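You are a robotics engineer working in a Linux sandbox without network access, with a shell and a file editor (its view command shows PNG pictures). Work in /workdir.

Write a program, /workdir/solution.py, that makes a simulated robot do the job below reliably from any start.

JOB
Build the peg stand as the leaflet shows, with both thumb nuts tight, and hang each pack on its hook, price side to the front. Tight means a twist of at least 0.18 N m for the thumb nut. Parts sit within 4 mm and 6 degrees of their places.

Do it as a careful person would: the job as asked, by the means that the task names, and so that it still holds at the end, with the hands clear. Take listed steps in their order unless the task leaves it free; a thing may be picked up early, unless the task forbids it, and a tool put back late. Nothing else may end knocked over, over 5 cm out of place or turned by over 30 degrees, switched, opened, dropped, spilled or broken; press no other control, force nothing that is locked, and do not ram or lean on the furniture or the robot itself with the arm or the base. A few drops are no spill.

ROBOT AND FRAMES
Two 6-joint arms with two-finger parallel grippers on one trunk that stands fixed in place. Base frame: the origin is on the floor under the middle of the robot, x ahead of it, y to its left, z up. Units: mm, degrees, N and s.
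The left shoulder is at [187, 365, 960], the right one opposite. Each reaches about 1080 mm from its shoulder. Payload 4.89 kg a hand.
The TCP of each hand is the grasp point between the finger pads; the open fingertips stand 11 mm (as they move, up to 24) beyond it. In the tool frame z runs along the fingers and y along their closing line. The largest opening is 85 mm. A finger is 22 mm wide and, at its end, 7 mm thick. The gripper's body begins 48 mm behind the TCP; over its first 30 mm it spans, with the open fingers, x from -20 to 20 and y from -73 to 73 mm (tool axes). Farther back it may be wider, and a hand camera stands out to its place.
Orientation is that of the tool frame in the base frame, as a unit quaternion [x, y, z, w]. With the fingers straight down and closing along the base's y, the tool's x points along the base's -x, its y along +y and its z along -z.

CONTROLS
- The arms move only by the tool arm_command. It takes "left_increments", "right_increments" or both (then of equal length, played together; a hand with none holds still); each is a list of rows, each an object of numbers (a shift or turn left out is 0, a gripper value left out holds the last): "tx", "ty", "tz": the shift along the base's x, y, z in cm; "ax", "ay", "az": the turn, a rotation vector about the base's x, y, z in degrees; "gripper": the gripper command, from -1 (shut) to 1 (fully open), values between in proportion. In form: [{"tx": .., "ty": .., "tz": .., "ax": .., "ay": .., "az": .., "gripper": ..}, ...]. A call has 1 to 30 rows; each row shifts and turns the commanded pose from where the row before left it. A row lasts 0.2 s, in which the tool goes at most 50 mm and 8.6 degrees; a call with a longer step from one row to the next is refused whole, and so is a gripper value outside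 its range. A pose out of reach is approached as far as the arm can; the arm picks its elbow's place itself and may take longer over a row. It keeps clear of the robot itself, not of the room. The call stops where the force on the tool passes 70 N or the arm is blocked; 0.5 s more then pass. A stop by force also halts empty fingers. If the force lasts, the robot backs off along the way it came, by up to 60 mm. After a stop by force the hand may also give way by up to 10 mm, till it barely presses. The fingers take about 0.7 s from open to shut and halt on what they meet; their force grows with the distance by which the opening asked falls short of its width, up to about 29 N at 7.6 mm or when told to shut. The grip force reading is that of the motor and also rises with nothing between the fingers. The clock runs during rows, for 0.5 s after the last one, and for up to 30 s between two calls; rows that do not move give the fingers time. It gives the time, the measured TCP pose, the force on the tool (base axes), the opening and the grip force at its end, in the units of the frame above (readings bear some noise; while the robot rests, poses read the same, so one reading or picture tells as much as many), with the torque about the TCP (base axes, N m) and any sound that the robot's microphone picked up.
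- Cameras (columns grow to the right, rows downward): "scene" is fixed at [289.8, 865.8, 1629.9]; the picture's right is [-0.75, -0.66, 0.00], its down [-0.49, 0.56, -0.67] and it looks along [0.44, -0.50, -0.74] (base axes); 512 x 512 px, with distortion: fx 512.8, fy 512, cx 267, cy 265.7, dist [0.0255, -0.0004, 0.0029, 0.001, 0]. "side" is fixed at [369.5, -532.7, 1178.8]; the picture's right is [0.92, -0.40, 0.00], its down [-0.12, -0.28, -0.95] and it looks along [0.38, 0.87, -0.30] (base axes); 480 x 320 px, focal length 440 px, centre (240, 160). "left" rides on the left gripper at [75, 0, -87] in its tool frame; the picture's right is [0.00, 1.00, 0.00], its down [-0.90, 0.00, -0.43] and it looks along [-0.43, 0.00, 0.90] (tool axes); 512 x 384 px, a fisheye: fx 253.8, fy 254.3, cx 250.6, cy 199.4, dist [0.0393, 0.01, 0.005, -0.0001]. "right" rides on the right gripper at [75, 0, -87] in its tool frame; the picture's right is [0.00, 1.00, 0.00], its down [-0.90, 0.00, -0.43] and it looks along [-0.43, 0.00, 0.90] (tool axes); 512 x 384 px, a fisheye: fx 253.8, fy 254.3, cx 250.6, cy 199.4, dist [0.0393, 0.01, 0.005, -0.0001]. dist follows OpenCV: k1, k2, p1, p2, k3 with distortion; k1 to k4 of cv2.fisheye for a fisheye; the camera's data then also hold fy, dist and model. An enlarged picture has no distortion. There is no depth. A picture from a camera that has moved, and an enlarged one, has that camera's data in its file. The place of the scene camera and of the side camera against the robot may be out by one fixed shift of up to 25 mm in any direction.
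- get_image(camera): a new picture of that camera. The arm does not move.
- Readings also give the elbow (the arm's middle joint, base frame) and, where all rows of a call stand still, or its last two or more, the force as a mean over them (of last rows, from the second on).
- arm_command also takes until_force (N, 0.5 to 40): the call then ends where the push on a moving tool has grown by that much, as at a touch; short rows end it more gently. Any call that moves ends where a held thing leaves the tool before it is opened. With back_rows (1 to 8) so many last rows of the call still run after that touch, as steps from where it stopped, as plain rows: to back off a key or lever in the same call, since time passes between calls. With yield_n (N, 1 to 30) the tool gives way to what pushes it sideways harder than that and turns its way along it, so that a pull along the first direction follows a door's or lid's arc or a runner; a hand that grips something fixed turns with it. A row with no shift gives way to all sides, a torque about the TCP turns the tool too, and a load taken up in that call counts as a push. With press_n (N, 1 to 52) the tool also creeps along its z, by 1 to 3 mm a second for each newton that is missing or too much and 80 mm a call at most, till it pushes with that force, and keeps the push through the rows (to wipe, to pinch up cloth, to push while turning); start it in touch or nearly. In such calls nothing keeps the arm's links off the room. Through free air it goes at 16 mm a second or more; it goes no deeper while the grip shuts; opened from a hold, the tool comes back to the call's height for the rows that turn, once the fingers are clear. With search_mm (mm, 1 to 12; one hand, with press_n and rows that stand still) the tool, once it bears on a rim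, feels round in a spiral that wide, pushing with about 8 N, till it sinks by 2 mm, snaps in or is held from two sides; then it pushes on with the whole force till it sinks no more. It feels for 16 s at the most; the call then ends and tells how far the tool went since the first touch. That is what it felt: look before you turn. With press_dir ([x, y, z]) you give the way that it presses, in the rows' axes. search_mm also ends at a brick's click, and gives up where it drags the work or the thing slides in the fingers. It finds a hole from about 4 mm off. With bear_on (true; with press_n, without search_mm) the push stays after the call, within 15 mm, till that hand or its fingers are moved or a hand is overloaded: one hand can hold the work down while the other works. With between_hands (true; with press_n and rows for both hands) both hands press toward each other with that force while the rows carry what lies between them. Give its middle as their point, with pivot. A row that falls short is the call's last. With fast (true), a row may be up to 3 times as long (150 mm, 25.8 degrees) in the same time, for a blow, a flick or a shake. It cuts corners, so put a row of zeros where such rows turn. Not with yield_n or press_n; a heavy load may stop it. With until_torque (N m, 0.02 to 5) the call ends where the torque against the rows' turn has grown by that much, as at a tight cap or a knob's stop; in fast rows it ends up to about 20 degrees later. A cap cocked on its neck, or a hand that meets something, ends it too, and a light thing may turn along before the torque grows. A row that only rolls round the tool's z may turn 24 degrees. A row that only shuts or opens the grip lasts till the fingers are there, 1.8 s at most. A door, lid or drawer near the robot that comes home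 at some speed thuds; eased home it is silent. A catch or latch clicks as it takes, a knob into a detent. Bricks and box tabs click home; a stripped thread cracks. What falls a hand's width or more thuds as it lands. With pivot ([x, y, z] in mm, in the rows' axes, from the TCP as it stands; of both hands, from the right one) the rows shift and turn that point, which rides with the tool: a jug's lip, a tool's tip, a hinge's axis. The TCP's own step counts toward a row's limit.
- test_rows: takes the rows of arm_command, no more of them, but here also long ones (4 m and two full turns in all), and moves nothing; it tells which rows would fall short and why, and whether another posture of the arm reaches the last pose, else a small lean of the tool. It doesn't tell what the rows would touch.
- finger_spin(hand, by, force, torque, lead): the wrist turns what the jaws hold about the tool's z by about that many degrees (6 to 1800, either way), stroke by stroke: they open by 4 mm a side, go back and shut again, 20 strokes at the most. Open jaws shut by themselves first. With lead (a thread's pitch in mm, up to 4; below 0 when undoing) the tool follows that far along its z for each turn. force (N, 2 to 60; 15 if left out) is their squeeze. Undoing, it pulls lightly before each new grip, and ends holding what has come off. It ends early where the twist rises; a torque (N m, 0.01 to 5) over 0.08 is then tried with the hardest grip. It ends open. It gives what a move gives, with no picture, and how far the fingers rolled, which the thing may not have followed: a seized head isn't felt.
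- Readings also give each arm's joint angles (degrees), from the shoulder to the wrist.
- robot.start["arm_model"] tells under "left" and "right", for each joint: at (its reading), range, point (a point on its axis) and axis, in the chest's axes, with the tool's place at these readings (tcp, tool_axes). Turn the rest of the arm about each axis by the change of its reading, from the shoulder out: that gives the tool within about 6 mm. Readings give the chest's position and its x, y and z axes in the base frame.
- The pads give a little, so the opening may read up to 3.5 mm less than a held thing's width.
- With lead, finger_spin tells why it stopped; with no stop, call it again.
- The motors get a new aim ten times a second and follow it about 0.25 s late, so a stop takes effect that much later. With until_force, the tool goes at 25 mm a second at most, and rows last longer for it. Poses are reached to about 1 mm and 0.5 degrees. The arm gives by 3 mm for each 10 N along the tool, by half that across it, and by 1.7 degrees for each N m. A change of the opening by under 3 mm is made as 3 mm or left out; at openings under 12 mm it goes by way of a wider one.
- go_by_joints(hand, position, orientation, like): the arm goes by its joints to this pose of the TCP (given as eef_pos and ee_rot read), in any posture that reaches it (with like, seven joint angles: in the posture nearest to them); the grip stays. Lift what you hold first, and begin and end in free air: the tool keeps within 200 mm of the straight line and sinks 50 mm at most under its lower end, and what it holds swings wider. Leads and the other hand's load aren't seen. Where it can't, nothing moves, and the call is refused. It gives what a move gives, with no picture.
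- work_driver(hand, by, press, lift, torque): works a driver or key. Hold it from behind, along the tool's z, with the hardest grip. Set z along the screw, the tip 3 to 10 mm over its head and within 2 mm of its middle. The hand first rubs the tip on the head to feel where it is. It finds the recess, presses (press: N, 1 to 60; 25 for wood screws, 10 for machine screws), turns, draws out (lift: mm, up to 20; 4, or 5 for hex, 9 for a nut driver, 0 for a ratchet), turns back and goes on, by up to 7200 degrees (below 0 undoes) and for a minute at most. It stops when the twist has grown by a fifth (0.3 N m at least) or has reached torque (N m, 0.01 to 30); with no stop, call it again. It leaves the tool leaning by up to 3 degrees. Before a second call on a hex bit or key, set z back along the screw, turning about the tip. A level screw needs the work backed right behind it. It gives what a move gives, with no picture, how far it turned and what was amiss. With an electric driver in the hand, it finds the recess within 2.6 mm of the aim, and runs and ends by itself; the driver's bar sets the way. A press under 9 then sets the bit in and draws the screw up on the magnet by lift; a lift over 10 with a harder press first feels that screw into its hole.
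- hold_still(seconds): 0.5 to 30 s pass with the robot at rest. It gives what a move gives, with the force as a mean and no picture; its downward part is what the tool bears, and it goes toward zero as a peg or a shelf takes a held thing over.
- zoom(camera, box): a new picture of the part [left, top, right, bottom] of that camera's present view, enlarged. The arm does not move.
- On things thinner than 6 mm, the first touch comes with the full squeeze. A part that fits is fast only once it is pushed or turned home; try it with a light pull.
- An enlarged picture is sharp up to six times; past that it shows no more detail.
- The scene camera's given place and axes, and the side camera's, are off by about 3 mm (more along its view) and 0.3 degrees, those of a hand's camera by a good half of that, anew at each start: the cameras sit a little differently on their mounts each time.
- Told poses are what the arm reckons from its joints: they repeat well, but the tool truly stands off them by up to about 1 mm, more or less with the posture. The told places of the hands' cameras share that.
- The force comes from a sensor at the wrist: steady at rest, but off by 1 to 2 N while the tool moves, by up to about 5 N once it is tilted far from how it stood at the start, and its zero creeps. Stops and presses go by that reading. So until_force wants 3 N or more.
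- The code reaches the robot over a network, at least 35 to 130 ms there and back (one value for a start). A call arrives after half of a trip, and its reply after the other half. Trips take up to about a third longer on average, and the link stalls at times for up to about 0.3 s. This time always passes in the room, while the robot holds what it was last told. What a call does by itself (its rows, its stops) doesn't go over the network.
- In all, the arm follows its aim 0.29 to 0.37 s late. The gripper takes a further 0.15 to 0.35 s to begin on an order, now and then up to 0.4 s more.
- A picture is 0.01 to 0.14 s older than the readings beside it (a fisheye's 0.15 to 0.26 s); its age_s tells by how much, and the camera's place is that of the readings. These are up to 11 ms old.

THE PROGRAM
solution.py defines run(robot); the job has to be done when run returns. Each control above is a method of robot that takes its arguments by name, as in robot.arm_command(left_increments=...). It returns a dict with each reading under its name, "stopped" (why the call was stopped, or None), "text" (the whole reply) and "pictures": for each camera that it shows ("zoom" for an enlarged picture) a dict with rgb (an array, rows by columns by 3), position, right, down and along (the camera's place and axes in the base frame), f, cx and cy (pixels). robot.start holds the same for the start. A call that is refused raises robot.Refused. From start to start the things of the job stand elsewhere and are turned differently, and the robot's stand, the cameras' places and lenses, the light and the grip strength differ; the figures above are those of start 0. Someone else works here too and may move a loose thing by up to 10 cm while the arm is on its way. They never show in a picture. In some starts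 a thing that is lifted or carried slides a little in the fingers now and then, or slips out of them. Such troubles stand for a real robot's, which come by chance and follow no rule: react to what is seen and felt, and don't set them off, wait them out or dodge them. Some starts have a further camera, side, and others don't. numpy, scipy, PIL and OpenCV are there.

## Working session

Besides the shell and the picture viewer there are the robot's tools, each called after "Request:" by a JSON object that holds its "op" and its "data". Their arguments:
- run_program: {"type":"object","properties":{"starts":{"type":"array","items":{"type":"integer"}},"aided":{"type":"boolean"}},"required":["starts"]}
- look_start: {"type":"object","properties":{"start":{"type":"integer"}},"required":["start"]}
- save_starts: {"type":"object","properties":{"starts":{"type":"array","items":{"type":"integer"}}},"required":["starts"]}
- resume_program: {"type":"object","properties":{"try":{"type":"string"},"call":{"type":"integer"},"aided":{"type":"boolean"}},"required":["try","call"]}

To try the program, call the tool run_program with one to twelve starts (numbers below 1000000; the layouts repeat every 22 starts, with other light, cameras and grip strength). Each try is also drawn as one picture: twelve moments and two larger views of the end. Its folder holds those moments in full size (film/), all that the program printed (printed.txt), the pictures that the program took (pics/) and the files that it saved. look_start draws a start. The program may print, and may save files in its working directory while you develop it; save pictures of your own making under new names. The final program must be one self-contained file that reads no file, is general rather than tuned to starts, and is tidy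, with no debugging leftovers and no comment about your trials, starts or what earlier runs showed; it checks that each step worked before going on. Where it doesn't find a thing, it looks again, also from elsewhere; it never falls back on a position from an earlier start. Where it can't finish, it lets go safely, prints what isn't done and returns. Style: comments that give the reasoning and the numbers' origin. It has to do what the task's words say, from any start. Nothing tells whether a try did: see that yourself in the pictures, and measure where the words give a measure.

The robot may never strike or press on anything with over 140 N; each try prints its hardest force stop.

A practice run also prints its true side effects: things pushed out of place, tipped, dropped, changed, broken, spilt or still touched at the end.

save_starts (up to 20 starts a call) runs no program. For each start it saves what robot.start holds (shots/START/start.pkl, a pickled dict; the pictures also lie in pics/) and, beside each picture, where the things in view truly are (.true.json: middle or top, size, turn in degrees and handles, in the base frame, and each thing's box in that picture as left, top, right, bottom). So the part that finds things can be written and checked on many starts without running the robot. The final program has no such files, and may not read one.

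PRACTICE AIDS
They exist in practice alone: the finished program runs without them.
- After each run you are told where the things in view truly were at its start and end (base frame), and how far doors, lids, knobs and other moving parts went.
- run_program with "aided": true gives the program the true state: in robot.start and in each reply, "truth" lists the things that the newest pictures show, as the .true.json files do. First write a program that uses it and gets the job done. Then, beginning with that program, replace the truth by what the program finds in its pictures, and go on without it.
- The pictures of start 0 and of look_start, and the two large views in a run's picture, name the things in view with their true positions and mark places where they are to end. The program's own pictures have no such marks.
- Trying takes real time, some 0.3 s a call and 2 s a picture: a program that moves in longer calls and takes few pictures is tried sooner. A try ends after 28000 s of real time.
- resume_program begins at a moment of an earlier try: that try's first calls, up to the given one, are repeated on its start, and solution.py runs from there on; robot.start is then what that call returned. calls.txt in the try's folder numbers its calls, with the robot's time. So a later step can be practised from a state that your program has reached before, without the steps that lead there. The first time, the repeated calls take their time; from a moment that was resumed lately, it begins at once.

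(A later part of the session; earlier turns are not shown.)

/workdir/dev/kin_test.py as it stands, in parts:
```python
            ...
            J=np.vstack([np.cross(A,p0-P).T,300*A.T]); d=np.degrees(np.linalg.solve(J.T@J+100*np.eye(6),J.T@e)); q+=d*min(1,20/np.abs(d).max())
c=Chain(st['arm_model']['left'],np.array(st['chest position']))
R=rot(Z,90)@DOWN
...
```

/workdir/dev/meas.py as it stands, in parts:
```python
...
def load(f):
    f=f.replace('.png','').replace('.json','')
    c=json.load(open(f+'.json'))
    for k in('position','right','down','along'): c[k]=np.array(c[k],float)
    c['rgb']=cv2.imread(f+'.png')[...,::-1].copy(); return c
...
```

View /workdir/v/a.png

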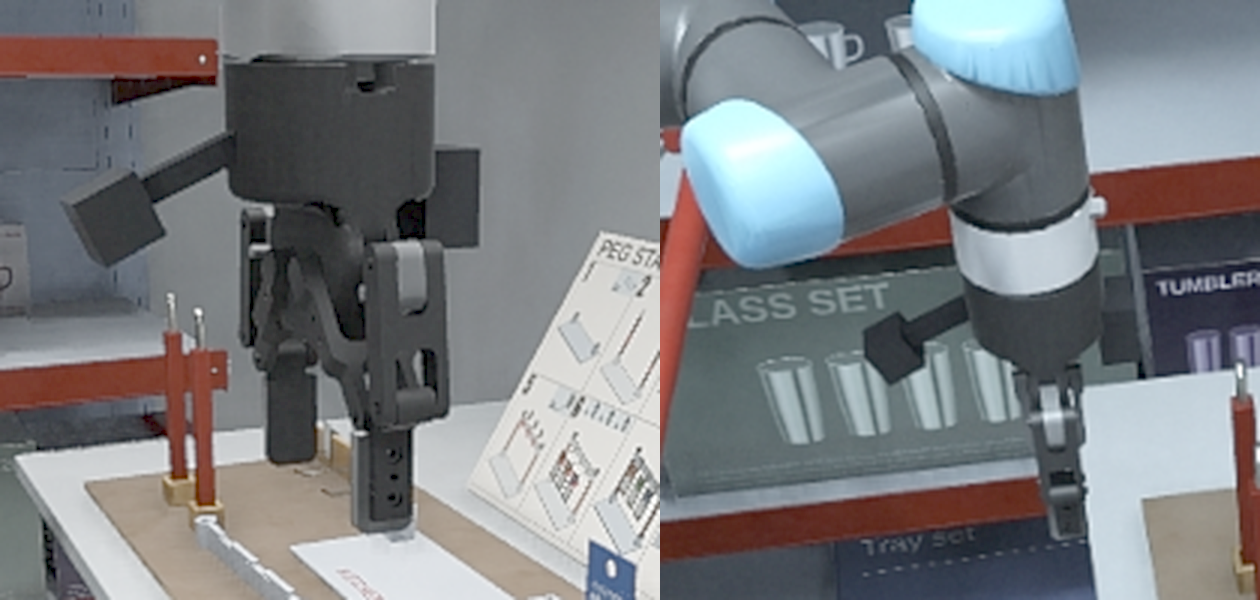

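```bash
mkdir -p /workdir/src; cd /workdir
cat > src/10_geometry.py <<'E'
import itertools

import cv2
import numpy as np
from scipy.spatial.transform import Rotation


# ----------------------------------------------------------------------------------------------
# Geometry. Lengths are in mm, angles in degrees, and a pose is a 4 x 4 matrix.
# ----------------------------------------------------------------------------------------------

X, Y, Z = np.eye(3)


def unit(v):
    v = np.asarray(v, float)
    return v / np.linalg.norm(v)


def shift(*v):
    pose = np.eye(4)
    pose[:3, 3] = np.ravel(v)
    return pose


def turn(axis, degrees=1.0):
    """The rotation by the rotation vector axis * degrees."""
    pose = np.eye(4)
    pose[:3, :3] = cv2.Rodrigues(np.radians(np.asarray(axis, float) * degrees))[0]
    return pose


def frame(origin, z, y):
    """The pose at origin whose z is as given and whose y is as near to the given one as may be."""
    z = unit(z)
    y = unit(y - np.dot(y, z) * z)
    pose = shift(origin)
    pose[:3, :3] = np.column_stack([np.cross(y, z), y, z])
    return pose


def inverse(pose):
    back = np.eye(4)
    back[:3, :3] = pose[:3, :3].T
    back[:3, 3] = -pose[:3, :3].T @ pose[:3, 3]
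    return back


def apply(pose, points):
    return np.asarray(points, float) @ pose[:3, :3].T + pose[:3, 3]


def place(pose):
    return pose[:3, 3].copy()


def axis_of(pose, index):
    return pose[:3, index].copy()


def rotation_between(start, end):
    """The rotation vector, in base axes and degrees, that turns start's axes into end's."""
    return Rotation.from_matrix(end[:3, :3] @ start[:3, :3].T).as_rotvec(degrees=True)


def angle_between(a, b):
    return np.degrees(np.arccos(np.clip(np.dot(unit(a), unit(b)), -1, 1)))


def distance(a, b):
    return np.linalg.norm(place(a) - place(b))


def nudged(pose, step):
    """The pose shifted by step[:3] and turned about its origin by step[3:], in its own axes."""
    return pose @ shift(step[:3]) @ turn(step[3:])


def heading(vector):
    return np.degrees(np.arctan2(vector[1], vector[0]))


class Solid:
    """A box, or a cylinder along its own z, given by its pose and half sizes."""

    def __init__(self, pose, half, round_=False):
        self.pose, self.back = pose, inverse(pose)
        self.half, self.round = np.asarray(half, float), round_

    def depth(self, points):
        """How far the points lie outside (negative: inside)."""
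        local = apply(self.back, points)
        if self.round:
            out = np.stack([np.hypot(local[..., 0], local[..., 1]) - self.half[0],
                            np.abs(local[..., 2]) - self.half[2]], axis=-1)
        else:
            out = np.abs(local) - self.half
        return np.linalg.norm(np.maximum(out, 0), axis=-1) + np.minimum(out.max(axis=-1), 0)

    def hides(self, points, eye, grow):
        """Which lines from the points to the eye pass through the solid, grown by some mm."""
        start = apply(self.back, points)
        way = apply(self.back, eye) - start
        way[np.abs(way) < 1e-9] = 1e-9
        half = self.half + grow
        ends = np.sort([(-half - start) / way, (half - start) / way], axis=0)
        enter, leave = ends[0].max(axis=1), ends[1].min(axis=1)
        if self.round:
            a = (way[:, :2] ** 2).sum(axis=1)
            b = (way[:, :2] * start[:, :2]).sum(axis=1)
            square = b * b - a * ((start[:, :2] ** 2).sum(axis=1) - half[0] ** 2)
            root = np.sqrt(np.maximum(square, 0))
            enter, leave = np.maximum(enter, (-b - root) / a), np.minimum(leave, (-b + root) / a)
        return (enter < leave) & (leave > 0) & (enter < 1)

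    def skin(self, spacing):
        """Points spread over the surface, for clearance checks."""
        grids = [np.linspace(-h, h, int(np.ceil(2 * h / spacing)) + 1) for h in self.half]
        points = np.array(list(itertools.product(*grids)))
        points = points[(np.abs(points) >= self.half - 1e-6).any(axis=1)]
        if self.round:
            radius = np.maximum(np.hypot(points[:, 0], points[:, 1]), self.half[0])
            points[:, :2] *= (self.half[0] / radius)[:, None]
        return apply(self.pose, points)


def box(x, y, z):
    """The box over these three ranges."""
    limits = np.sort([x, y, z], axis=1)
    return Solid(shift(limits.mean(axis=1)), np.ptp(limits, axis=1) / 2)


def rod(start, end, radius):
    start, end = np.asarray(start, float), np.asarray(end, float)
    side = X if abs(unit(end - start)[0]) < 0.5 else Y
    return Solid(frame((start + end) / 2, end - start, side),
                 (radius, radius, np.linalg.norm(end - start) / 2), True)


def loop(corners):
    """The closed polygon through the corners, as a polyline."""
    return np.array(list(corners) + [corners[0]], float)


def circle(middle, normal, radius):
    pose = frame(middle, normal, X if abs(unit(normal)[0]) < 0.5 else Y)
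    angles = np.linspace(0, 2 * np.pi, 49)
    return apply(pose, radius * np.column_stack([np.cos(angles), np.sin(angles), 0 * angles]))


def prism(profile, index, low, high):
    """The edges of a polygon drawn out from low to high along the axis with this index."""
    ends = [np.insert(np.array(profile, float), index, level, axis=1) for level in (low, high)]
    return [loop(end) for end in ends] + [np.array(pair) for pair in zip(*ends)]


def rectangle(a, b):
    return [(a[0], b[0]), (a[1], b[0]), (a[1], b[1]), (a[0], b[1])]


class Shape:
    """A part: solids, which hide and block things, and the edges that a camera sees on it.

    The outlines of round solids depend on the viewpoint and are added for each view.
    """

    def __init__(self, solids, edges=(), spacing=6):
        self.solids, self.edges = list(solids), list(edges)
        self.skin = np.vstack([solid.skin(spacing) for solid in self.solids])
        self.middle = (self.skin.min(axis=0) + self.skin.max(axis=0)) / 2
        self.radius = np.linalg.norm(self.skin - self.middle, axis=1).max()

    def edge_points(self, eye, spacing):
        """Points along all edges with their tangents, for an eye given in the part's frame."""
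        lines = list(self.edges)
        for solid in self.solids if self.edges else ():
            flat = apply(solid.back, eye)[:2]
            if solid.round and np.linalg.norm(flat) > solid.half[0]:
                swing = np.arccos(solid.half[0] / np.linalg.norm(flat))
                for angle in np.arctan2(flat[1], flat[0]) + np.array([-swing, swing]):
                    x, y = solid.half[0] * np.cos(angle), solid.half[0] * np.sin(angle)
                    lines.append(apply(solid.pose, [(x, y, -solid.half[2]), (x, y, solid.half[2])]))
        points, tangents = [np.zeros((0, 3))], [np.zeros((0, 3))]
        for line in lines:
            steps = np.diff(line, axis=0)
            lengths = np.linalg.norm(steps, axis=1)
            run = np.r_[0, np.cumsum(lengths)]
            count = max(1, int(round(run[-1] / spacing)))
            at = (np.arange(count) + 0.5) * run[-1] / count
            piece = np.searchsorted(run, at) - 1
            tangents.append(steps[piece] / lengths[piece, None])
            points.append(line[piece] + tangents[-1] * (at - run[piece])[:, None])
        return np.vstack(points), np.vstack(tangents)


class Body:
    """A shape at a pose. slack tells how well the pose is known, along and about its own axes."""

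    def __init__(self, shape, pose, slack=(0,) * 6):
        self.shape, self.pose, self.slack = shape, pose, np.array(slack, float)
        self.support = 0.0

    @property
    def middle(self):
        return apply(self.pose, self.shape.middle)

    def at(self, *point):
        return apply(self.pose, point)

    def loosened(self, slack):
        return Body(self.shape, self.pose, slack)

    def hides(self, points, eye, grow):
        back = inverse(self.pose)
        points, eye = apply(back, points), apply(back, eye)
        return np.any([solid.hides(points, eye, grow) for solid in self.shape.solids], axis=0)

    def gap(self, points, limit):
        """The least distance from the points to the body, or limit if that is smaller."""
        points = points[np.linalg.norm(points - self.middle, axis=1) < self.shape.radius + limit]
        if not len(points):
            return limit
        local = apply(inverse(self.pose), points)
        return min(limit, *(solid.depth(local).min() for solid in self.shape.solids))
E
cat > src/20_parts.py <<'E'


# ----------------------------------------------------------------------------------------------
# The parts, measured in enlarged pictures and with the gripper. In each part's frame, as it sits
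# in the finished stand, x points to the back, y to the left and z up.
# ----------------------------------------------------------------------------------------------

SPAN = 130.0                # from the stand's middle to each post
PLATE_TOP, SOCKET_TOP = 6.0, 41.0
SHOULDER, STUD_TOP = 175.0, 211.0
RAIL_TOP, NOTCH_FLOOR = 25.0, 21.0
NOTCHES = (75.0, 0.0, -75.0)    # from left to right
NUT_RADIUS, NUT_TOP = 15.0, 18.0
TAB_X, TAB_TOP = -4.8, 12.0     # the hook's front plate stands up over its saddle like a tab
PRONG_Z = -19.0
PRONG_BEND, PRONG_TIP = np.array([-62.0, 0, PRONG_Z]), np.array([-72.2, 0, PRONG_Z + 6.3])
CARD_TOP, CARD_BOTTOM, CARD_SIDE, HOLE_RADIUS = 12.0, -100.0, 28.0, 5.5
BLISTER = ((-11.0, 11.0), (-20.0, 20.0), (-81.0, -35.0))


def foot_shape():
    """Origin: on the work board, midway between the sockets."""
    solids = [box((-100, 25), (-150, 150), (0, PLATE_TOP))]
    edges = prism(rectangle((-100, 25), (-150, 150)), 2, 0, PLATE_TOP)
    for y in (SPAN, -SPAN):
        solids.append(box((-12.2, 12.2), (y - 12.2, y + 12.2), (PLATE_TOP, SOCKET_TOP)))
        edges += prism(rectangle((-12.2, 12.2), (y - 12.2, y + 12.2)), 2, PLATE_TOP, SOCKET_TOP)
        edges += prism(rectangle((-8.4, 8.4), (y - 8.4, y + 8.4)), 2, SOCKET_TOP, 0)[:1]
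    return Shape(solids, edges, 12)


def post_shape():
    """Origin: the middle of the lower end."""
    solids = [box((-8, 8), (-8, 8), (0, SHOULDER)), rod(Z * SHOULDER, Z * (STUD_TOP - 1.3), 4)]
    edges = prism(rectangle((-8, 8), (-8, 8)), 2, 0, SHOULDER)
    edges += [circle(Z * (STUD_TOP - 1.3), Z, 4), circle(Z * STUD_TOP, Z, 2.7)]
    return Shape(solids, edges)


def rail_shape():
    """Origin: the middle of the underside."""
    steps = [-121.0] + [y + side for y in NOTCHES[::-1] for side in (-11.2, 11.2)] + [121.0]
    solids, profile = [box((-3, 3), (-121, 121), (0, NOTCH_FLOOR))], [(-121, 0)]
    for start, end in zip(steps[::2], steps[1::2]):
        solids.append(box((-3, 3), (start, end), (NOTCH_FLOOR - 1, RAIL_TOP)))
        profile += [(start, NOTCH_FLOOR), (start, RAIL_TOP), (end, RAIL_TOP), (end, NOTCH_FLOOR)]
    edges = prism(profile + [(121, 0)], 0, -3, 3)
    for y in (SPAN, -SPAN):
        solids.append(rod((0, y, 0), (0, y, RAIL_TOP), 9.5))
        edges += [circle((0, y, z), Z, radius) for z in (0, RAIL_TOP) for radius in (4.5, 9.5)]
    return Shape(solids, edges)


def nut_shape():
    """Origin: the middle of the open underside. The top has a 3 mm chamfer."""
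    solids = [rod(Z * 0, Z * (NUT_TOP - 3), NUT_RADIUS)]
    edges = [circle(Z * z, Z, NUT_RADIUS) for z in (0, NUT_TOP - 3)]
    return Shape(solids, edges + [circle(Z * NUT_TOP, Z, NUT_RADIUS - 3)])


def hook_shape():
    """Origin: under the middle of the saddle, where it bears on the notch's floor."""
    front, back = (TAB_X - 1, TAB_X + 1), (3.8, 5.3)
    solids = [box(front, (-10, 10), (-27, TAB_TOP)), box((TAB_X, back[1]), (-10, 10), (0, 1.5)),
              box(back, (-10, 10), (-11, 1.5)),
              rod((TAB_X - 1, 0, PRONG_Z), PRONG_BEND, 2), rod(PRONG_BEND, PRONG_TIP, 2)]
    profile = [(front[0], -27), (front[0], TAB_TOP), (front[1], TAB_TOP), (front[1], 1.5),
               (back[1], 1.5), (back[1], -11), (back[0], -11), (back[0], 0), (front[1], 0),
               (front[1], -27)]
    edges = prism(profile, 1, -10, 10) + [circle(PRONG_TIP, PRONG_TIP - PRONG_BEND, 2)]
    return Shape(solids, edges, 4)


def pack_shape():
    """Origin: the middle of the hole. The blister is clear, so only the card's edges count."""
    card = ((-CARD_SIDE, CARD_SIDE), (CARD_BOTTOM, CARD_TOP))
    edges = prism(rectangle(*card), 0, -1, 1) + [circle(X * x, X, HOLE_RADIUS) for x in (-1, 1)]
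    return Shape([box((-1, 1), *card), box(*BLISTER)], edges)


FOOT, POST, RAIL, NUT = foot_shape(), post_shape(), rail_shape(), nut_shape()
HOOK, PACK = hook_shape(), pack_shape()


def fingertip(opening):
    """How far the fingertips stand beyond the TCP: they swing on 57.5 mm links, from 11 mm when
    open to a good 24 mm when shut."""
    return np.sqrt(57.5 ** 2 - (opening / 2 - 5.5) ** 2) - 33.0


def hand_shape(opening):
    """The gripper with its camera and the last wrist joint, in the tool's frame."""
    gap, tip = opening / 2, fingertip(opening)
    solids = [box((-20, 20), (-40, 40), (-80, -60)), rod(Z * -80, Z * -290, 42),
              box((-62, -37), (-16, 16), (-118, -78)), box((64, 102), (-16, 16), (-122, -88))]
    for side in (1, -1):
        def across(low, high):
            return side * (gap + low), side * (gap + high)
        solids += [box((-11, 11), across(0, 7.5), (tip - 37.5, tip)),
                   box((-8, 8), across(7.5, 14), (tip - 40, tip - 12)),
                   box((-14, 14), across(2, 20), (tip - 57, tip - 37.5)),
                   box((-14, 14), across(18, 31), (tip - 57, tip - 44)),
                   box((-20, 20), (side * min(gap + 2, 10), side * (gap + 14)), (-80, tip - 50)),
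                   box((-14, 14), (side * (gap + 14), side * max(62, gap + 31)), (-92, tip - 57))]
    return Shape(solids, spacing=9)
E
cat > src/30_vision.py <<'E'


# ----------------------------------------------------------------------------------------------
# Vision. A part is found by laying its edges over a picture and moving it till they meet edges
# there. That needs no fixed colour or brightness, and the same code serves all parts and cameras.
# ----------------------------------------------------------------------------------------------

# A hand's camera sits about 2 mm and 0.2 degrees off its told place, says the robot's data.
MOUNT_SLACK = (2.0, 2.0, 2.0, 0.25, 0.25, 0.25)


class Mount:
    """The correction to a camera's told pose, in the camera's own frame."""

    def __init__(self, slack=MOUNT_SLACK):
        self.pose, self.slack = np.eye(4), np.array(slack, float)


class View:
    """A picture with its camera, and the bodies (hands, mostly) that may be in the way."""

    def __init__(self, picture, mount, blockers=()):
        self.rgb, self.mount, self.blockers = np.asarray(picture["rgb"]), mount, list(blockers)
        self.told = frame(picture["position"], picture["along"], np.array(picture["down"]))
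        self.focal = np.array([picture["f"], picture.get("fy", picture["f"])])
        self.centre = np.array([picture["cx"], picture["cy"]])
        self.fisheye = picture["dist"] if picture.get("model") == "fisheye" else None
        self.size = np.array(self.rgb.shape[1::-1])
        self.slopes = {}

    @property
    def pose(self):
        return self.told @ self.mount.pose

    def project(self, points, pose=None):
        local = apply(inverse(self.pose if pose is None else pose), points)
        if self.fisheye is None:
            return self.centre + self.focal * local[..., :2] / np.maximum(local[..., 2:], 1e-3)
        aside = np.maximum(np.linalg.norm(local[..., :2], axis=-1, keepdims=True), 1e-9)
        angle = np.arctan2(aside, local[..., 2:])
        bent = angle * (1 + sum(k * angle ** (2 * i + 2) for i, k in enumerate(self.fisheye)))
        return self.centre + self.focal * local[..., :2] * bent / aside

    def on_plane(self, pixels, point, normal=Z):
        """Where the lines of sight through the pixels meet a plane."""
        flat = (np.atleast_2d(pixels) - self.centre) / self.focal
        if self.fisheye is not None:
            flat = cv2.fisheye.undistortPoints(flat[None], np.eye(3), np.array(self.fisheye))[0]
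        rays = np.column_stack([flat, np.ones(len(flat))]) @ self.pose[:3, :3].T
        eye = place(self.pose)
        return eye + rays * (np.dot(point - eye, normal) / (rays @ normal))[:, None]

    def pixel_size(self, point):
        return np.linalg.norm(point - place(self.pose)) / self.focal[0]

    def inside(self, pixels, border=3):
        return ((pixels >= border) & (pixels < self.size - 1 - border)).all(axis=-1)

    def hidden(self, points, bodies=()):
        """Which points the blockers, or else the given bodies, cover."""
        eye, hidden = place(self.pose), np.zeros(len(points), bool)
        for body in self.blockers:
            hidden |= body.hides(points, eye, 0.8)
        for body in bodies:
            hidden |= body.hides(points, eye, -0.12)
        return hidden

    def slope(self, blur):
        """The gradients (u, v) of brightness and two colour channels, in units of the grain."""
        if blur not in self.slopes:
            picture = cv2.cvtColor(self.rgb, cv2.COLOR_RGB2YCrCb).astype(np.float32)
            picture = cv2.GaussianBlur(picture, (0, 0), blur)
            slopes = np.gradient(picture, axis=(1, 0))
            # Most of any picture is plain, so the lower quartile shows the grain alone.
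            grain = np.percentile(np.hypot(*slopes)[::3, ::3], 25, axis=(0, 1)) + 0.12 / blur
            self.slopes[blur] = [(s / grain).astype(np.float32) for s in slopes]
        return self.slopes[blur]

    def slope_at(self, pixels, blur):
        return [sample(s, pixels) for s in self.slope(blur)]

    def colour_at(self, points, bodies=()):
        """The colours of those points that are in plain view."""
        pixels = self.project(points)
        pixels = pixels[self.inside(pixels) & ~self.hidden(points, bodies)]
        return sample(self.rgb, pixels).astype(float) if len(pixels) else np.zeros((0, 3))

    def edges(self, body, others, pixels_apart):
        """The body's visible edge points, in its own frame, and their normals in the picture."""
        eye = apply(inverse(body.pose), place(self.pose))
        centre = apply(self.pose, np.r_[(self.size / 2 - self.centre) / self.focal, 1] * 200)
        skin = apply(body.pose, body.shape.skin)
        nearest = skin[np.argmin(np.linalg.norm(np.cross(skin - place(self.pose),
                                                         centre - place(self.pose)), axis=1))]
        local, tangents = body.shape.edge_points(eye, pixels_apart * self.pixel_size(nearest))
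        pixels = self.project(apply(body.pose, local))
        keep = self.inside(pixels)
        keep[keep] = ~self.hidden(apply(body.pose, local[keep]), [body, *others])
        local, tangents, pixels = local[keep], tangents[keep], pixels[keep]
        along = self.project(apply(body.pose, local + 0.01 * tangents)) - pixels
        along /= np.maximum(np.linalg.norm(along, axis=1, keepdims=True), 1e-12)
        return local, along[:, ::-1] * (-1, 1)


def sample(picture, pixels):
    """The picture's values at pixels of any array shape, interpolated."""
    flat = np.asarray(pixels, np.float32).reshape(-1, 2)
    padded = np.zeros((-(-len(flat) // 1024) * 1024, 2), np.float32)
    padded[:len(flat)] = flat
    values = cv2.remap(picture, padded.reshape(-1, 1024, 2), None, cv2.INTER_LINEAR)
    return values.reshape(len(padded), -1)[:len(flat)].reshape(np.shape(pixels)[:-1] + (-1,))


def edginess(slope_u, slope_v, direction):
    """From 0 to 1: how surely the picture changes along the direction. Six times the grain
    counts half, so that a faint edge still counts and a glaring one does not outvote the rest."""
    change = slope_u * direction[..., :1] + slope_v * direction[..., 1:]
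    power = (change ** 2).sum(axis=-1)
    return power / (power + 36.0)


def search(views, body, reach, turns=(0,), axes=(X, Y), others=(), steps=12):
    """Try the body on a grid, reach mm to each side along two axes and turned about their
    normal. Moves it to the best place and gives the score, which is about 0 for no match."""
    grid = np.linspace(-reach, reach, 2 * steps + 1)
    moves = np.array([a * axes[0] + b * axes[1] for a in grid for b in grid])
    pivot, best = body.middle, (-1.0, body.pose)
    for angle in turns:
        trial = Body(body.shape, shift(pivot) @ turn(np.cross(*axes), angle) @ shift(-pivot)
                     @ body.pose)
        total, count = np.zeros(len(moves)), 0
        for view in views:
            cell = reach / steps / view.pixel_size(pivot)
            blur = float(2 ** np.clip(np.round(np.log2(max(cell / 2, 1))), 0, 3))
            local, normals = view.edges(trial, others, 3 + 2 * blur)
            thin = slice(None, None, len(local) // 250 + 1)
            local, normals = local[thin], normals[thin]
            if len(local):
                slopes = view.slope_at(view.project(apply(trial.pose, local) + moves[:, None]), blur)
                # Print and clutter change along an edge as much as across it, and so cancel.
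                total += (edginess(*slopes, normals)
                          - edginess(*slopes, normals[:, ::-1] * (-1, 1))).sum(axis=1)
                count += len(local)
        scores = total / (count + 5)
        if scores.max() > best[0]:
            best = scores.max(), shift(moves[scores.argmax()]) @ trial.pose
    body.pose = best[1]
    return best[0]


def nearest_edges(view, pixels, normals, reach):
    """For each pixel, how far along its normal the likeliest edge lies, and how clear it is."""
    offsets = np.arange(-2 * reach - 1, 2 * reach + 1.1, 0.5)
    along = normals[:, ::-1] * (-1, 1)
    spots = (pixels[:, None, None] + offsets[:, None, None] * normals[:, None, None]
             + np.array([-2.5, 0, 2.5])[:, None] * along[:, None, None])
    slope_u, slope_v = (s.mean(axis=2) for s in view.slope_at(spots, 1.0))
    change = np.linalg.norm(slope_u * normals[:, None, :1] + slope_v * normals[:, None, 1:], axis=2)
    before, here, after = change[:, :-2], change[:, 1:-1], change[:, 2:]
    clear = here ** 2 / (here ** 2 + 25.0) * ((here >= before) & (here > after))
    pick = np.arange(len(pixels)), np.argmax(
        clear * np.exp(-0.5 * (offsets[1:-1] / reach) ** 2), axis=1)
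    curve = np.minimum(before[pick] - 2 * here[pick] + after[pick], -1e-6)
    fine = np.clip(0.5 * (before[pick] - after[pick]) / curve, -0.5, 0.5)
    return offsets[1:-1][pick[1]] + 0.5 * fine, clear[pick]


def fit(views, bodies, mounts=(), others=(), reach=5.0):
    """Move the bodies and the mounts, each within its slack, till the edges meet the pictures'.

    reach is how many pixels off they may be at first. Each body's support is then the share of
    its visible edges that the pictures confirm.
    """
    free = [thing for thing in (*bodies, *mounts) if thing.slack.any()]
    first = [thing.pose for thing in free]
    slack = np.concatenate([thing.slack for thing in free] or [[]])
    moved = np.zeros(len(slack))          # in units of the slack
    for round_, span in enumerate(np.r_[np.geomspace(reach, 1.5, 6), 1.5, 1.5]):
        if round_ % 3 == 0:
            seen = [(view, body, *view.edges(body, [b for b in (*bodies, *others) if b is not body],
                                             6)) for view in views for body in bodies]
            seen = [entry for entry in seen if len(entry[2])]
        matrix, vector = np.eye(len(slack)), -moved
        votes = {body: [np.zeros(3)] for body in bodies}
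        for view, body, local, normals in seen:
            pixels = view.project(apply(body.pose, local))
            miss, clear = nearest_edges(view, pixels, normals, span)
            # Rounded corners put real edges up to 0.4 mm off the model's.
            votes[body].append(clear * (np.abs(miss) < 1 + 0.4 / view.pixel_size(body.middle)))
            effect = np.zeros((len(local), len(slack)))
            for index in np.flatnonzero(slack):
                thing, step = free[index // 6], 0.01 * slack[index] * np.eye(6)[index % 6]
                if thing is body:
                    new = view.project(apply(nudged(body.pose, step), local))
                elif thing is view.mount:
                    new = view.project(apply(body.pose, local), nudged(view.pose, step))
                else:
                    continue
                effect[:, index] = 100 * ((new - pixels) * normals).sum(axis=1)
            # Neighbouring points err alike, so each counts as if it were 2 pixels unsure.
            weight = clear / (1 + (miss / (0.7 * span)) ** 2) ** 2 / 2.0 ** 2
            matrix = matrix + effect.T @ (weight[:, None] * effect)
            vector = vector + effect.T @ (weight * miss)
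        moved = moved + np.linalg.solve(matrix, vector)
        for index, thing in enumerate(free):
            thing.pose = nudged(first[index], (moved * slack)[6 * index:6 * index + 6])
    for body in bodies:
        body.support = np.concatenate(votes[body]).mean()
    return min(body.support for body in bodies)
E
cat > dev/tools.py <<'E'
import json,glob,sys,os
_src=''.join(open(f).read() for f in sorted(glob.glob('/workdir/src/*.py')))
exec(compile(_src,'src','exec'),globals())
np.set_printoptions(precision=2,suppress=True,linewidth=170)
def loadpic(f):
    f=f.replace('.png','').replace('.json','')
    c=json.load(open(f+'.json')); c['rgb']=cv2.imread(f+'.png')[...,::-1].copy(); return c
MOUNT_T=frame((75,0,-87),(-0.4312,0,0.9023),np.array([-0.9023,0,-0.4312]))
def loadview(f,mount=None,opening=None):
    v=View(loadpic(f),mount or Mount()); v.name=f
    v.tool=v.told@inverse(MOUNT_T)
    if opening is not None: v.blockers=[Body(hand_shape(opening),v.tool)]
    return v
def overlay(v,bodies,k=1.5,gamma=0.65,others=()):
    im=cv2.resize((255*(v.rgb/255.)**gamma).astype(np.uint8),None,fx=k,fy=k,interpolation=cv2.INTER_CUBIC)
    for b in bodies:
        loc,n=v.edges(b,[o for o in (*bodies,*others) if o is not b],6)
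        for p in v.project(apply(b.pose,loc)):
            cv2.circle(im,tuple(np.round(((p+.5)*k-.5)*16).astype(int)),12,(0,255,0),-1,cv2.LINE_AA,4)
    return im
def sheet(ims,out,cols=3):
    h=max(i.shape[0] for i in ims);w=max(i.shape[1] for i in ims); rows=-(-len(ims)//cols)
    M=np.zeros((h*rows,w*cols,3),np.uint8)
    for k,i in enumerate(ims): M[k//cols*h:k//cols*h+i.shape[0],k%cols*w:k%cols*w+i.shape[1]]=i
    cv2.imwrite(out,M[...,::-1])
def show(p): return f"{place(p)} r{Rotation.from_matrix(p[:3,:3]).as_rotvec(degrees=True)}"
E
cat > dev/t1.py <<'E'
exec(open('/workdir/dev/tools.py').read())
import time
P='runs/004_start0/pics/'; m=Mount()
V={n:loadview(P+f'{n:03d}_zoom',m,85) for n in (3,8,9,10,15,16,17,22,28,29,30,36,37,38,43)}
foot=Body(FOOT,shift(860,370,749),(2,2,2,.1,.1,1)); rail=Body(RAIL,shift(704,438,749)@turn(Z,3),(2,2,1,.1,.1,1)); post=Body(POST,shift(710,610,749),(1,1,1,.3,.3,1))
hooks=[Body(HOOK,shift(895,y,789)@turn(Y,-1),(2,2,1,.1,1,1)) for y in (595,670,745)]
t=time.time()
fit([V[n] for n in (15,16,17,22,28,29,30,36,37,38)],[foot,rail],[m],reach=10); print(time.time()-t)
print('mount',show(m.pose)); 
fit([V[n] for n in (3,8,9,10,43)],[post,*hooks],reach=6)
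for b in (foot,rail,post,*hooks): print(show(b.pose),b.support)
sheet([overlay(V[n],[foot,rail,post,*hooks],1) for n in (3,8,22,29,38,43)],'v/a.png')
E
python3 dev/t1.py
```

```text
1.230015754699707
mount [-0.16  0.37  0.16] r[-0.03  0.06  0.08]
[860.4  370.11 749.1 ] r[ 0.    0.05 -0.07] 0.433207873024407
[704.38 438.07 749.24] r[ 0.11 -0.04  2.91] 0.5150449397195975
[710.39 611.02 748.36] r[ 0.29 -0.14  0.28] 0.6625690054981082
[895.53 594.99 789.37] r[-0.01 -0.71 -0.19] 0.5804387092113529
[895.62 669.51 789.16] r[ 0.02 -0.89 -1.01] 0.5467953657626179
[895.09 745.58 789.61] r[ 0.01 -0.98 -0.59] 0.43860002886608457
```

View /workdir/v/a.png

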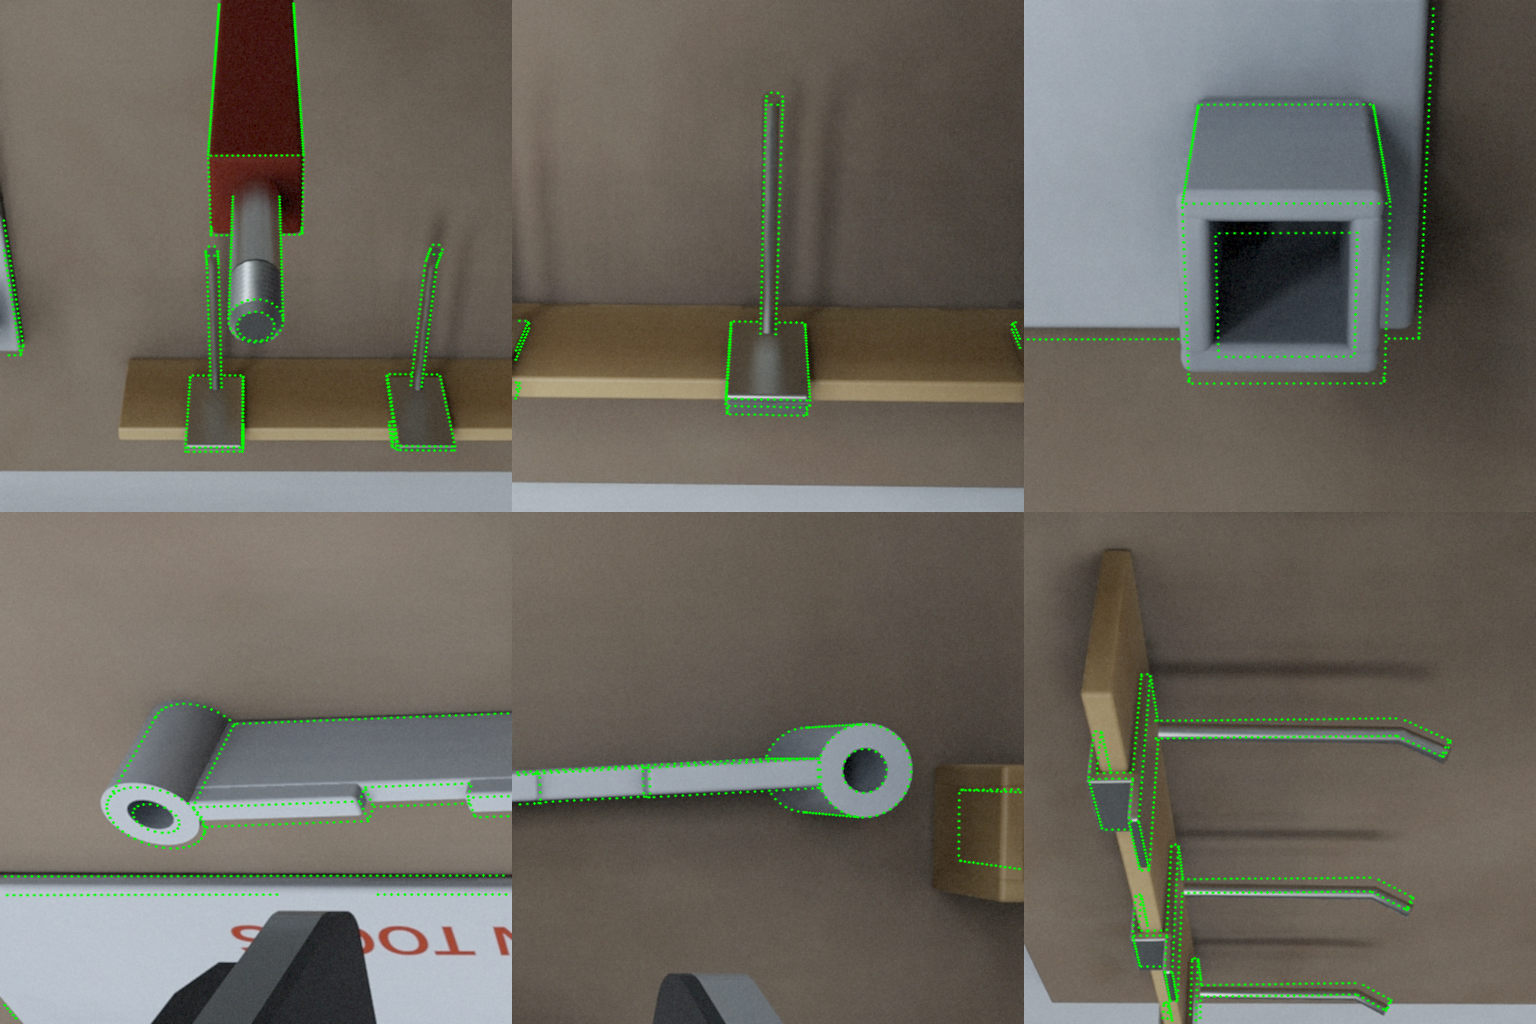

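```bash
cd /workdir; cat > src/40_arm.py <<'E'


# ----------------------------------------------------------------------------------------------
# The arms.
# ----------------------------------------------------------------------------------------------

DOWN = frame((0, 0, 0), -Z, Y)      # fingers down, closing along y, camera toward the robot
CAMERA = frame((75, 0, -87), (-0.4312, 0, 0.9023), -X)      # in the tool's frame
FULL_OPENING = 85.0


class Trouble(Exception):
    """A step did not go as planned."""


class Link:
    """The connection to the robot, with its newest readings."""

    def __init__(self, robot):
        self.robot, self.readings = robot, dict(robot.start)

    def call(self, control, **arguments):
        try:
            reply = getattr(self.robot, control)(**arguments)
        except self.robot.Refused as refusal:
            raise Trouble(f"{control} was refused: {refusal}") from refusal
        self.readings.update(reply)
        return reply


class Chain:
    """The kinematics of one arm, from the robot's own arm model."""

    def __init__(self, model, chest):
        self.used = np.flatnonzero(np.linalg.norm(model["axis"], axis=1))
        self.zero, self.limits, self.points, self.axes = (
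            np.array(model[key], float)[self.used] for key in ("at", "range", "point", "axis"))
        self.chest = chest
        self.tool = frame(model["tcp"], model["tool_axes"][2], np.array(model["tool_axes"][1]))
        # Stay 3 degrees off the joints' stops, and keep the elbow bent: near a straight elbow
        # the model's error of up to 6 mm would decide whether a pose is in reach.
        self.limits += (3, -3)
        self.limits[2, 0] = 16

    def forward(self, joints):
        """The tool's pose, and a point and the direction of each joint's axis."""
        pose, points, axes = self.chest, [], []
        for point, axis, angle in zip(self.points, self.axes, joints - self.zero):
            points.append(apply(pose, point))
            axes.append(pose[:3, :3] @ axis)
            step = turn(axis, angle)
            step[:3, 3] = point - step[:3, :3] @ point
            pose = pose @ step
        return pose @ self.tool, np.array(points), np.array(axes)

    def solve(self, goal, joints):
        """The joint angles nearest to the given ones that reach the goal, or None."""
        for _ in range(25):
            pose, points, axes = self.forward(joints)
            miss = np.r_[place(goal) - place(pose), 300 * np.radians(rotation_between(pose, goal))]
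            if np.linalg.norm(miss) < 1:
                return joints
            effect = np.vstack([np.cross(axes, place(pose) - points).T, 300 * axes.T])
            step = np.degrees(np.linalg.solve(effect.T @ effect + 100 * np.eye(6), effect.T @ miss))
            joints = joints + step * min(1, 25 / np.abs(step).max())
        return None

    def allows(self, joints):
        return (joints is not None and (joints >= self.limits[:, 0]).all()
                and (joints <= self.limits[:, 1]).all())

    def spine(self, joints):
        """Points along the middle of the forearm and the wrist."""
        points = self.forward(joints)[1]
        return np.vstack([np.linspace(points[2], points[3], 9), points[4]])


class Arm:
    def __init__(self, link, side):
        self.link, self.side = link, side
        chest = link.readings["chest axes"]
        self.chain = Chain(link.readings["arm_model"][side],
                           frame(link.readings["chest position"], chest[2], np.array(chest[1])))
        self.mount = Mount()
        self.load = None        # the held Body, with its pose in the tool's frame
        self.lens = None
        self.other = None
        self.resync()

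    # -- readings

    def reading(self, name):
        return np.array(self.link.readings[f"{self.side}_{name}"], float)

    @property
    def pose(self):
        pose = shift(self.reading("eef_pos"))
        pose[:3, :3] = Rotation.from_quat(self.reading("ee_rot")).as_matrix()
        return pose

    @property
    def joints(self):
        return self.reading("joint angles")[self.chain.used]

    @property
    def opening(self):
        return float(self.reading("width"))

    @property
    def hand(self):
        return Body(hand_shape(self.opening), self.pose)

    # -- moving

    def resync(self):
        self.aim, self.samples = self.pose, 1

    def track(self):
        """Rows add to the commanded pose, which the joints follow only to within a dead band of
        about 0.5 mm. The sum of all rows, drawn toward the mean reading, tells it best."""
        self.samples = min(self.samples + 1, 8)
        self.aim = (shift((place(self.pose) - place(self.aim)) / self.samples + place(self.aim))
                    @ turn(rotation_between(self.aim, self.pose) / self.samples)
                    @ shift(-place(self.aim)) @ self.aim)

    def line(self, start, end, step, joints):
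        """Poses along a straight move and their joint angles, or None if it is out of reach.

        The roll about the tool's z goes whichever way round the last joint allows.
        """
        lean = np.cross(axis_of(start, 2), axis_of(end, 2))
        lean *= angle_between(axis_of(start, 2), axis_of(end, 2)) / max(np.linalg.norm(lean), 1e-9)
        roll = heading((inverse(turn(lean) @ start) @ end)[:3, 0])
        for roll in (roll, roll - np.copysign(360, roll)):
            # A row may turn by 8.6 degrees; 8 leaves room for the rounding.
            count = int(np.ceil(max(distance(start, end) / step,
                                    np.hypot(np.linalg.norm(lean), roll) / 8, 1e-3)))
            poses, postures = [], [joints]
            for share in np.arange(1, count + 1) / count:
                poses.append(turn(lean, share) @ start @ turn(Z, share * roll))
                poses[-1][:3, 3] = place(start) + share * (place(end) - place(start))
                postures.append(self.chain.solve(poses[-1], postures[-1]))
                if postures[-1] is None:
                    return None
            if self.chain.allows(postures[-1]):
                return poses, postures[1:]
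            if self.chain.allows(postures[-1] * (1, 1, 1, 1, 1, 0)) is False:
                break
        return None

    def path(self, stops, step, start=None, joints=None):
        poses = [self.aim if start is None else start]
        postures = [self.joints if joints is None else joints]
        for stop in stops:
            line = self.line(poses[-1], stop, step, postures[-1])
            if line is None:
                return None
            poses, postures = poses + line[0], postures + line[1]
        return poses, postures

    def send(self, rows, **options):
        return self.link.call("arm_command", **{f"{self.side}_increments": rows}, **options)

    def rows(self, stops, step):
        path = self.path(stops, step)
        if path is None:
            raise Trouble("a pose is out of the arm's reach")
        return [dict(zip(("tx", "ty", "tz", "ax", "ay", "az"),
                         map(float, np.r_[(place(b) - place(a)) / 10, rotation_between(a, b)])))
                for a, b in itertools.pairwise(path[0])]

    def move(self, *stops, step=45.0, opening=None):
        """Go through the stops in free air, step mm a row, and let the arm come to rest: it
        follows 0.4 s late, and a picture may be another 0.26 s old."""
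        rows = self.rows(stops, step) + [{}] * 3
        if opening is not None:
            rows[0] = dict(rows[0], gripper=self.command_for(opening))
        for first in range(0, len(rows), 30):
            reply = self.send(rows[first:first + 30])
            if reply["stopped"]:
                self.resync()
                raise Trouble(f"a move {reply['stopped']}")
        if distance(self.pose, stops[-1]) > 5:
            self.resync()
            raise Trouble("a move fell short")
        self.aim = stops[-1]
        self.track()

    def feel(self, *stops, force, step=4.0):
        """Go slowly through the stops till the tool pushes with this force; tell if it did."""
        start = self.aim
        rows = self.rows(stops, step)
        for first in range(0, len(rows), 30):
            reply = self.send(rows[first:first + 30], until_force=force)
            if reply["stopped"]:
                break
        if not reply["stopped"]:
            self.aim = stops[-1]
            return False
        if len(stops) > 1 or "as much as was asked" not in reply["stopped"]:
            self.resync()
        else:       # the commanded pose stays on the line, as far along as the tool got
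            way = unit(place(stops[0]) - place(start))
            self.aim = shift(way * np.dot(place(self.pose) - place(start), way)) @ start
        return True

    @staticmethod
    def command_for(opening):
        return float(np.clip(2 * opening / FULL_OPENING - 1, -1, 1))

    def grip(self, opening):
        self.send([{"gripper": self.command_for(opening)}])
        return self.opening

    # -- keeping clear

    def clearance(self, poses, postures, obstacles, opening, limit):
        """The least gap, up to limit, that the hand, its load and the forearm leave."""
        skin = hand_shape(opening).skin
        if self.load is not None:
            skin = np.vstack([skin, apply(self.load.pose, self.load.shape.skin)])
        points = np.vstack([apply(pose, skin) for pose in poses])
        spine = np.vstack([self.chain.spine(joints) for joints in postures])
        for body in obstacles:      # the forearm and the wrist are some 55 mm in radius
            limit = min(body.gap(points, limit), body.gap(spine, limit + 55) - 55)
        return limit

    def room_at(self, poses, obstacles, opening, limit=15.0):
        """The clearance along a move that begins at the first pose; -inf if it is out of reach."""
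        joints = self.chain.solve(poses[0], self.joints)
        if joints is not None:
            joints[-1] = (joints[-1] + 180) % 360 - 180
        path = self.path(poses[1:], 8, poses[0], joints) if self.chain.allows(joints) else None
        return -np.inf if path is None else self.clearance(*path, obstacles, opening, limit)

    def travel(self, goal, obstacles, opening=None):
        """Go to the goal by the shortest clear route: straight, or up, across and down, with
        the high corners drawn toward the robot where the reach or an overhang asks for that."""
        widest = max(self.opening, opening or 0)
        needed = min(self.room_at([pose], obstacles, widest, 20) for pose in (self.aim, goal))
        if needed == -np.inf:
            raise Trouble("a pose is out of the arm's reach")
        ends = (self.aim, goal)
        top = max(pose[2, 3] for pose in ends)
        routes = [[goal]] + [
            [shift(-back, 0, top + rise - pose[2, 3]) @ pose for back, pose in zip(backs, ends)]
            + [goal] for rise in (0, 40, 80, 130, 180, 240)
            for backs in itertools.product((0, 50, 110, 190), repeat=2)]
        routes.sort(key=lambda stops: sum(map(distance, [self.aim] + stops, stops)))
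        for stops in routes:
            if any(self.room_at([stop], obstacles, widest, 20) < needed - 1 for stop in stops):
                continue
            path = self.path(stops, 15)
            if path and self.clearance(*path, obstacles, widest, 20) >= needed - 1:
                return self.move(*stops, opening=opening)
        raise Trouble("there is no clear way for the arm")

    # -- looking

    def view(self, picture):
        return View(picture, self.mount, [self.hand, self.other.hand])

    def look_wide(self):
        self.lens = self.link.call("get_image", camera=self.side)["pictures"][self.side]
        return self.view(self.lens)

    def look(self, point, radius):
        """An enlarged picture of what lies within radius of the point."""
        if self.lens is None:
            self.look_wide()
        wide = View(self.lens, self.mount)
        wide.told = self.pose @ CAMERA
        # Enlarging by more than six times shows no more detail.
        half = np.clip(radius / wide.pixel_size(point), wide.size[0] / 12, wide.size[1] / 2 - 1)
        middle = np.clip(wide.project(point), half, wide.size - half)
        reply = self.link.call("zoom", camera=self.side,
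                               box=[int(v) for v in (*(middle - half), *(middle + half))])
        return self.view(reply["pictures"]["zoom"])
E
cat > dev/build.sh <<'E'
#!/bin/bash
# build.sh final | dev [extra files]
cd /workdir
if [ "$1" = final ]; then cat src/*.py > solution.py; else shift; cat src/*.py "$@" > solution.py; fi
python3 -m py_compile solution.py && rm -rf __pycache__
E
chmod +x dev/build.sh
cat > dev/exp.py <<'E'
def run(robot):
    link=Link(robot); L,R=Arm(link,'left'),Arm(link,'right'); L.other,R.other=R,L
    A=np.array
    L.move(shift(0,0,1100-L.pose[2,3])@L.pose, shift(775,370,1110)@DOWN)
    L.look_wide()
    for y in (70,370,670): L.look(A([795,y,760]),190)
    S=A([860,500,790.])
    for h,yaws in ((140,(0,90,170)),(45,(170,90,0,-90)),(140,(-90,))):
        for a in yaws:
            L.move(shift(S+Z*h)@turn(Z,a)@DOWN); L.look(S,35)
    for t,a in (((30,0,0),0),((-30,0,0),0),((0,-30,0),0)):
        L.move(shift(S)@turn(t)@shift(Z*70)@turn(Z,a)@DOWN); L.look(S,35)
    S=A([860,240,790.])
    for h in (140,45):
        L.move(shift(S+Z*h)@DOWN); L.look(S,35)
    L.move(shift(S+Z*240)@DOWN)
    for w in (85,40,16,0):
        L.grip(w); L.look(apply(L.pose,(0,0,-10)),75); print(L.opening)
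    L.move(shift(860,400,1050)@turn(Y,-35)@DOWN,opening=85); L.look_wide(); L.look(A([1090,400,860]),230)
E
dev/build.sh dev dev/exp.py
```

```text
(no output)
```

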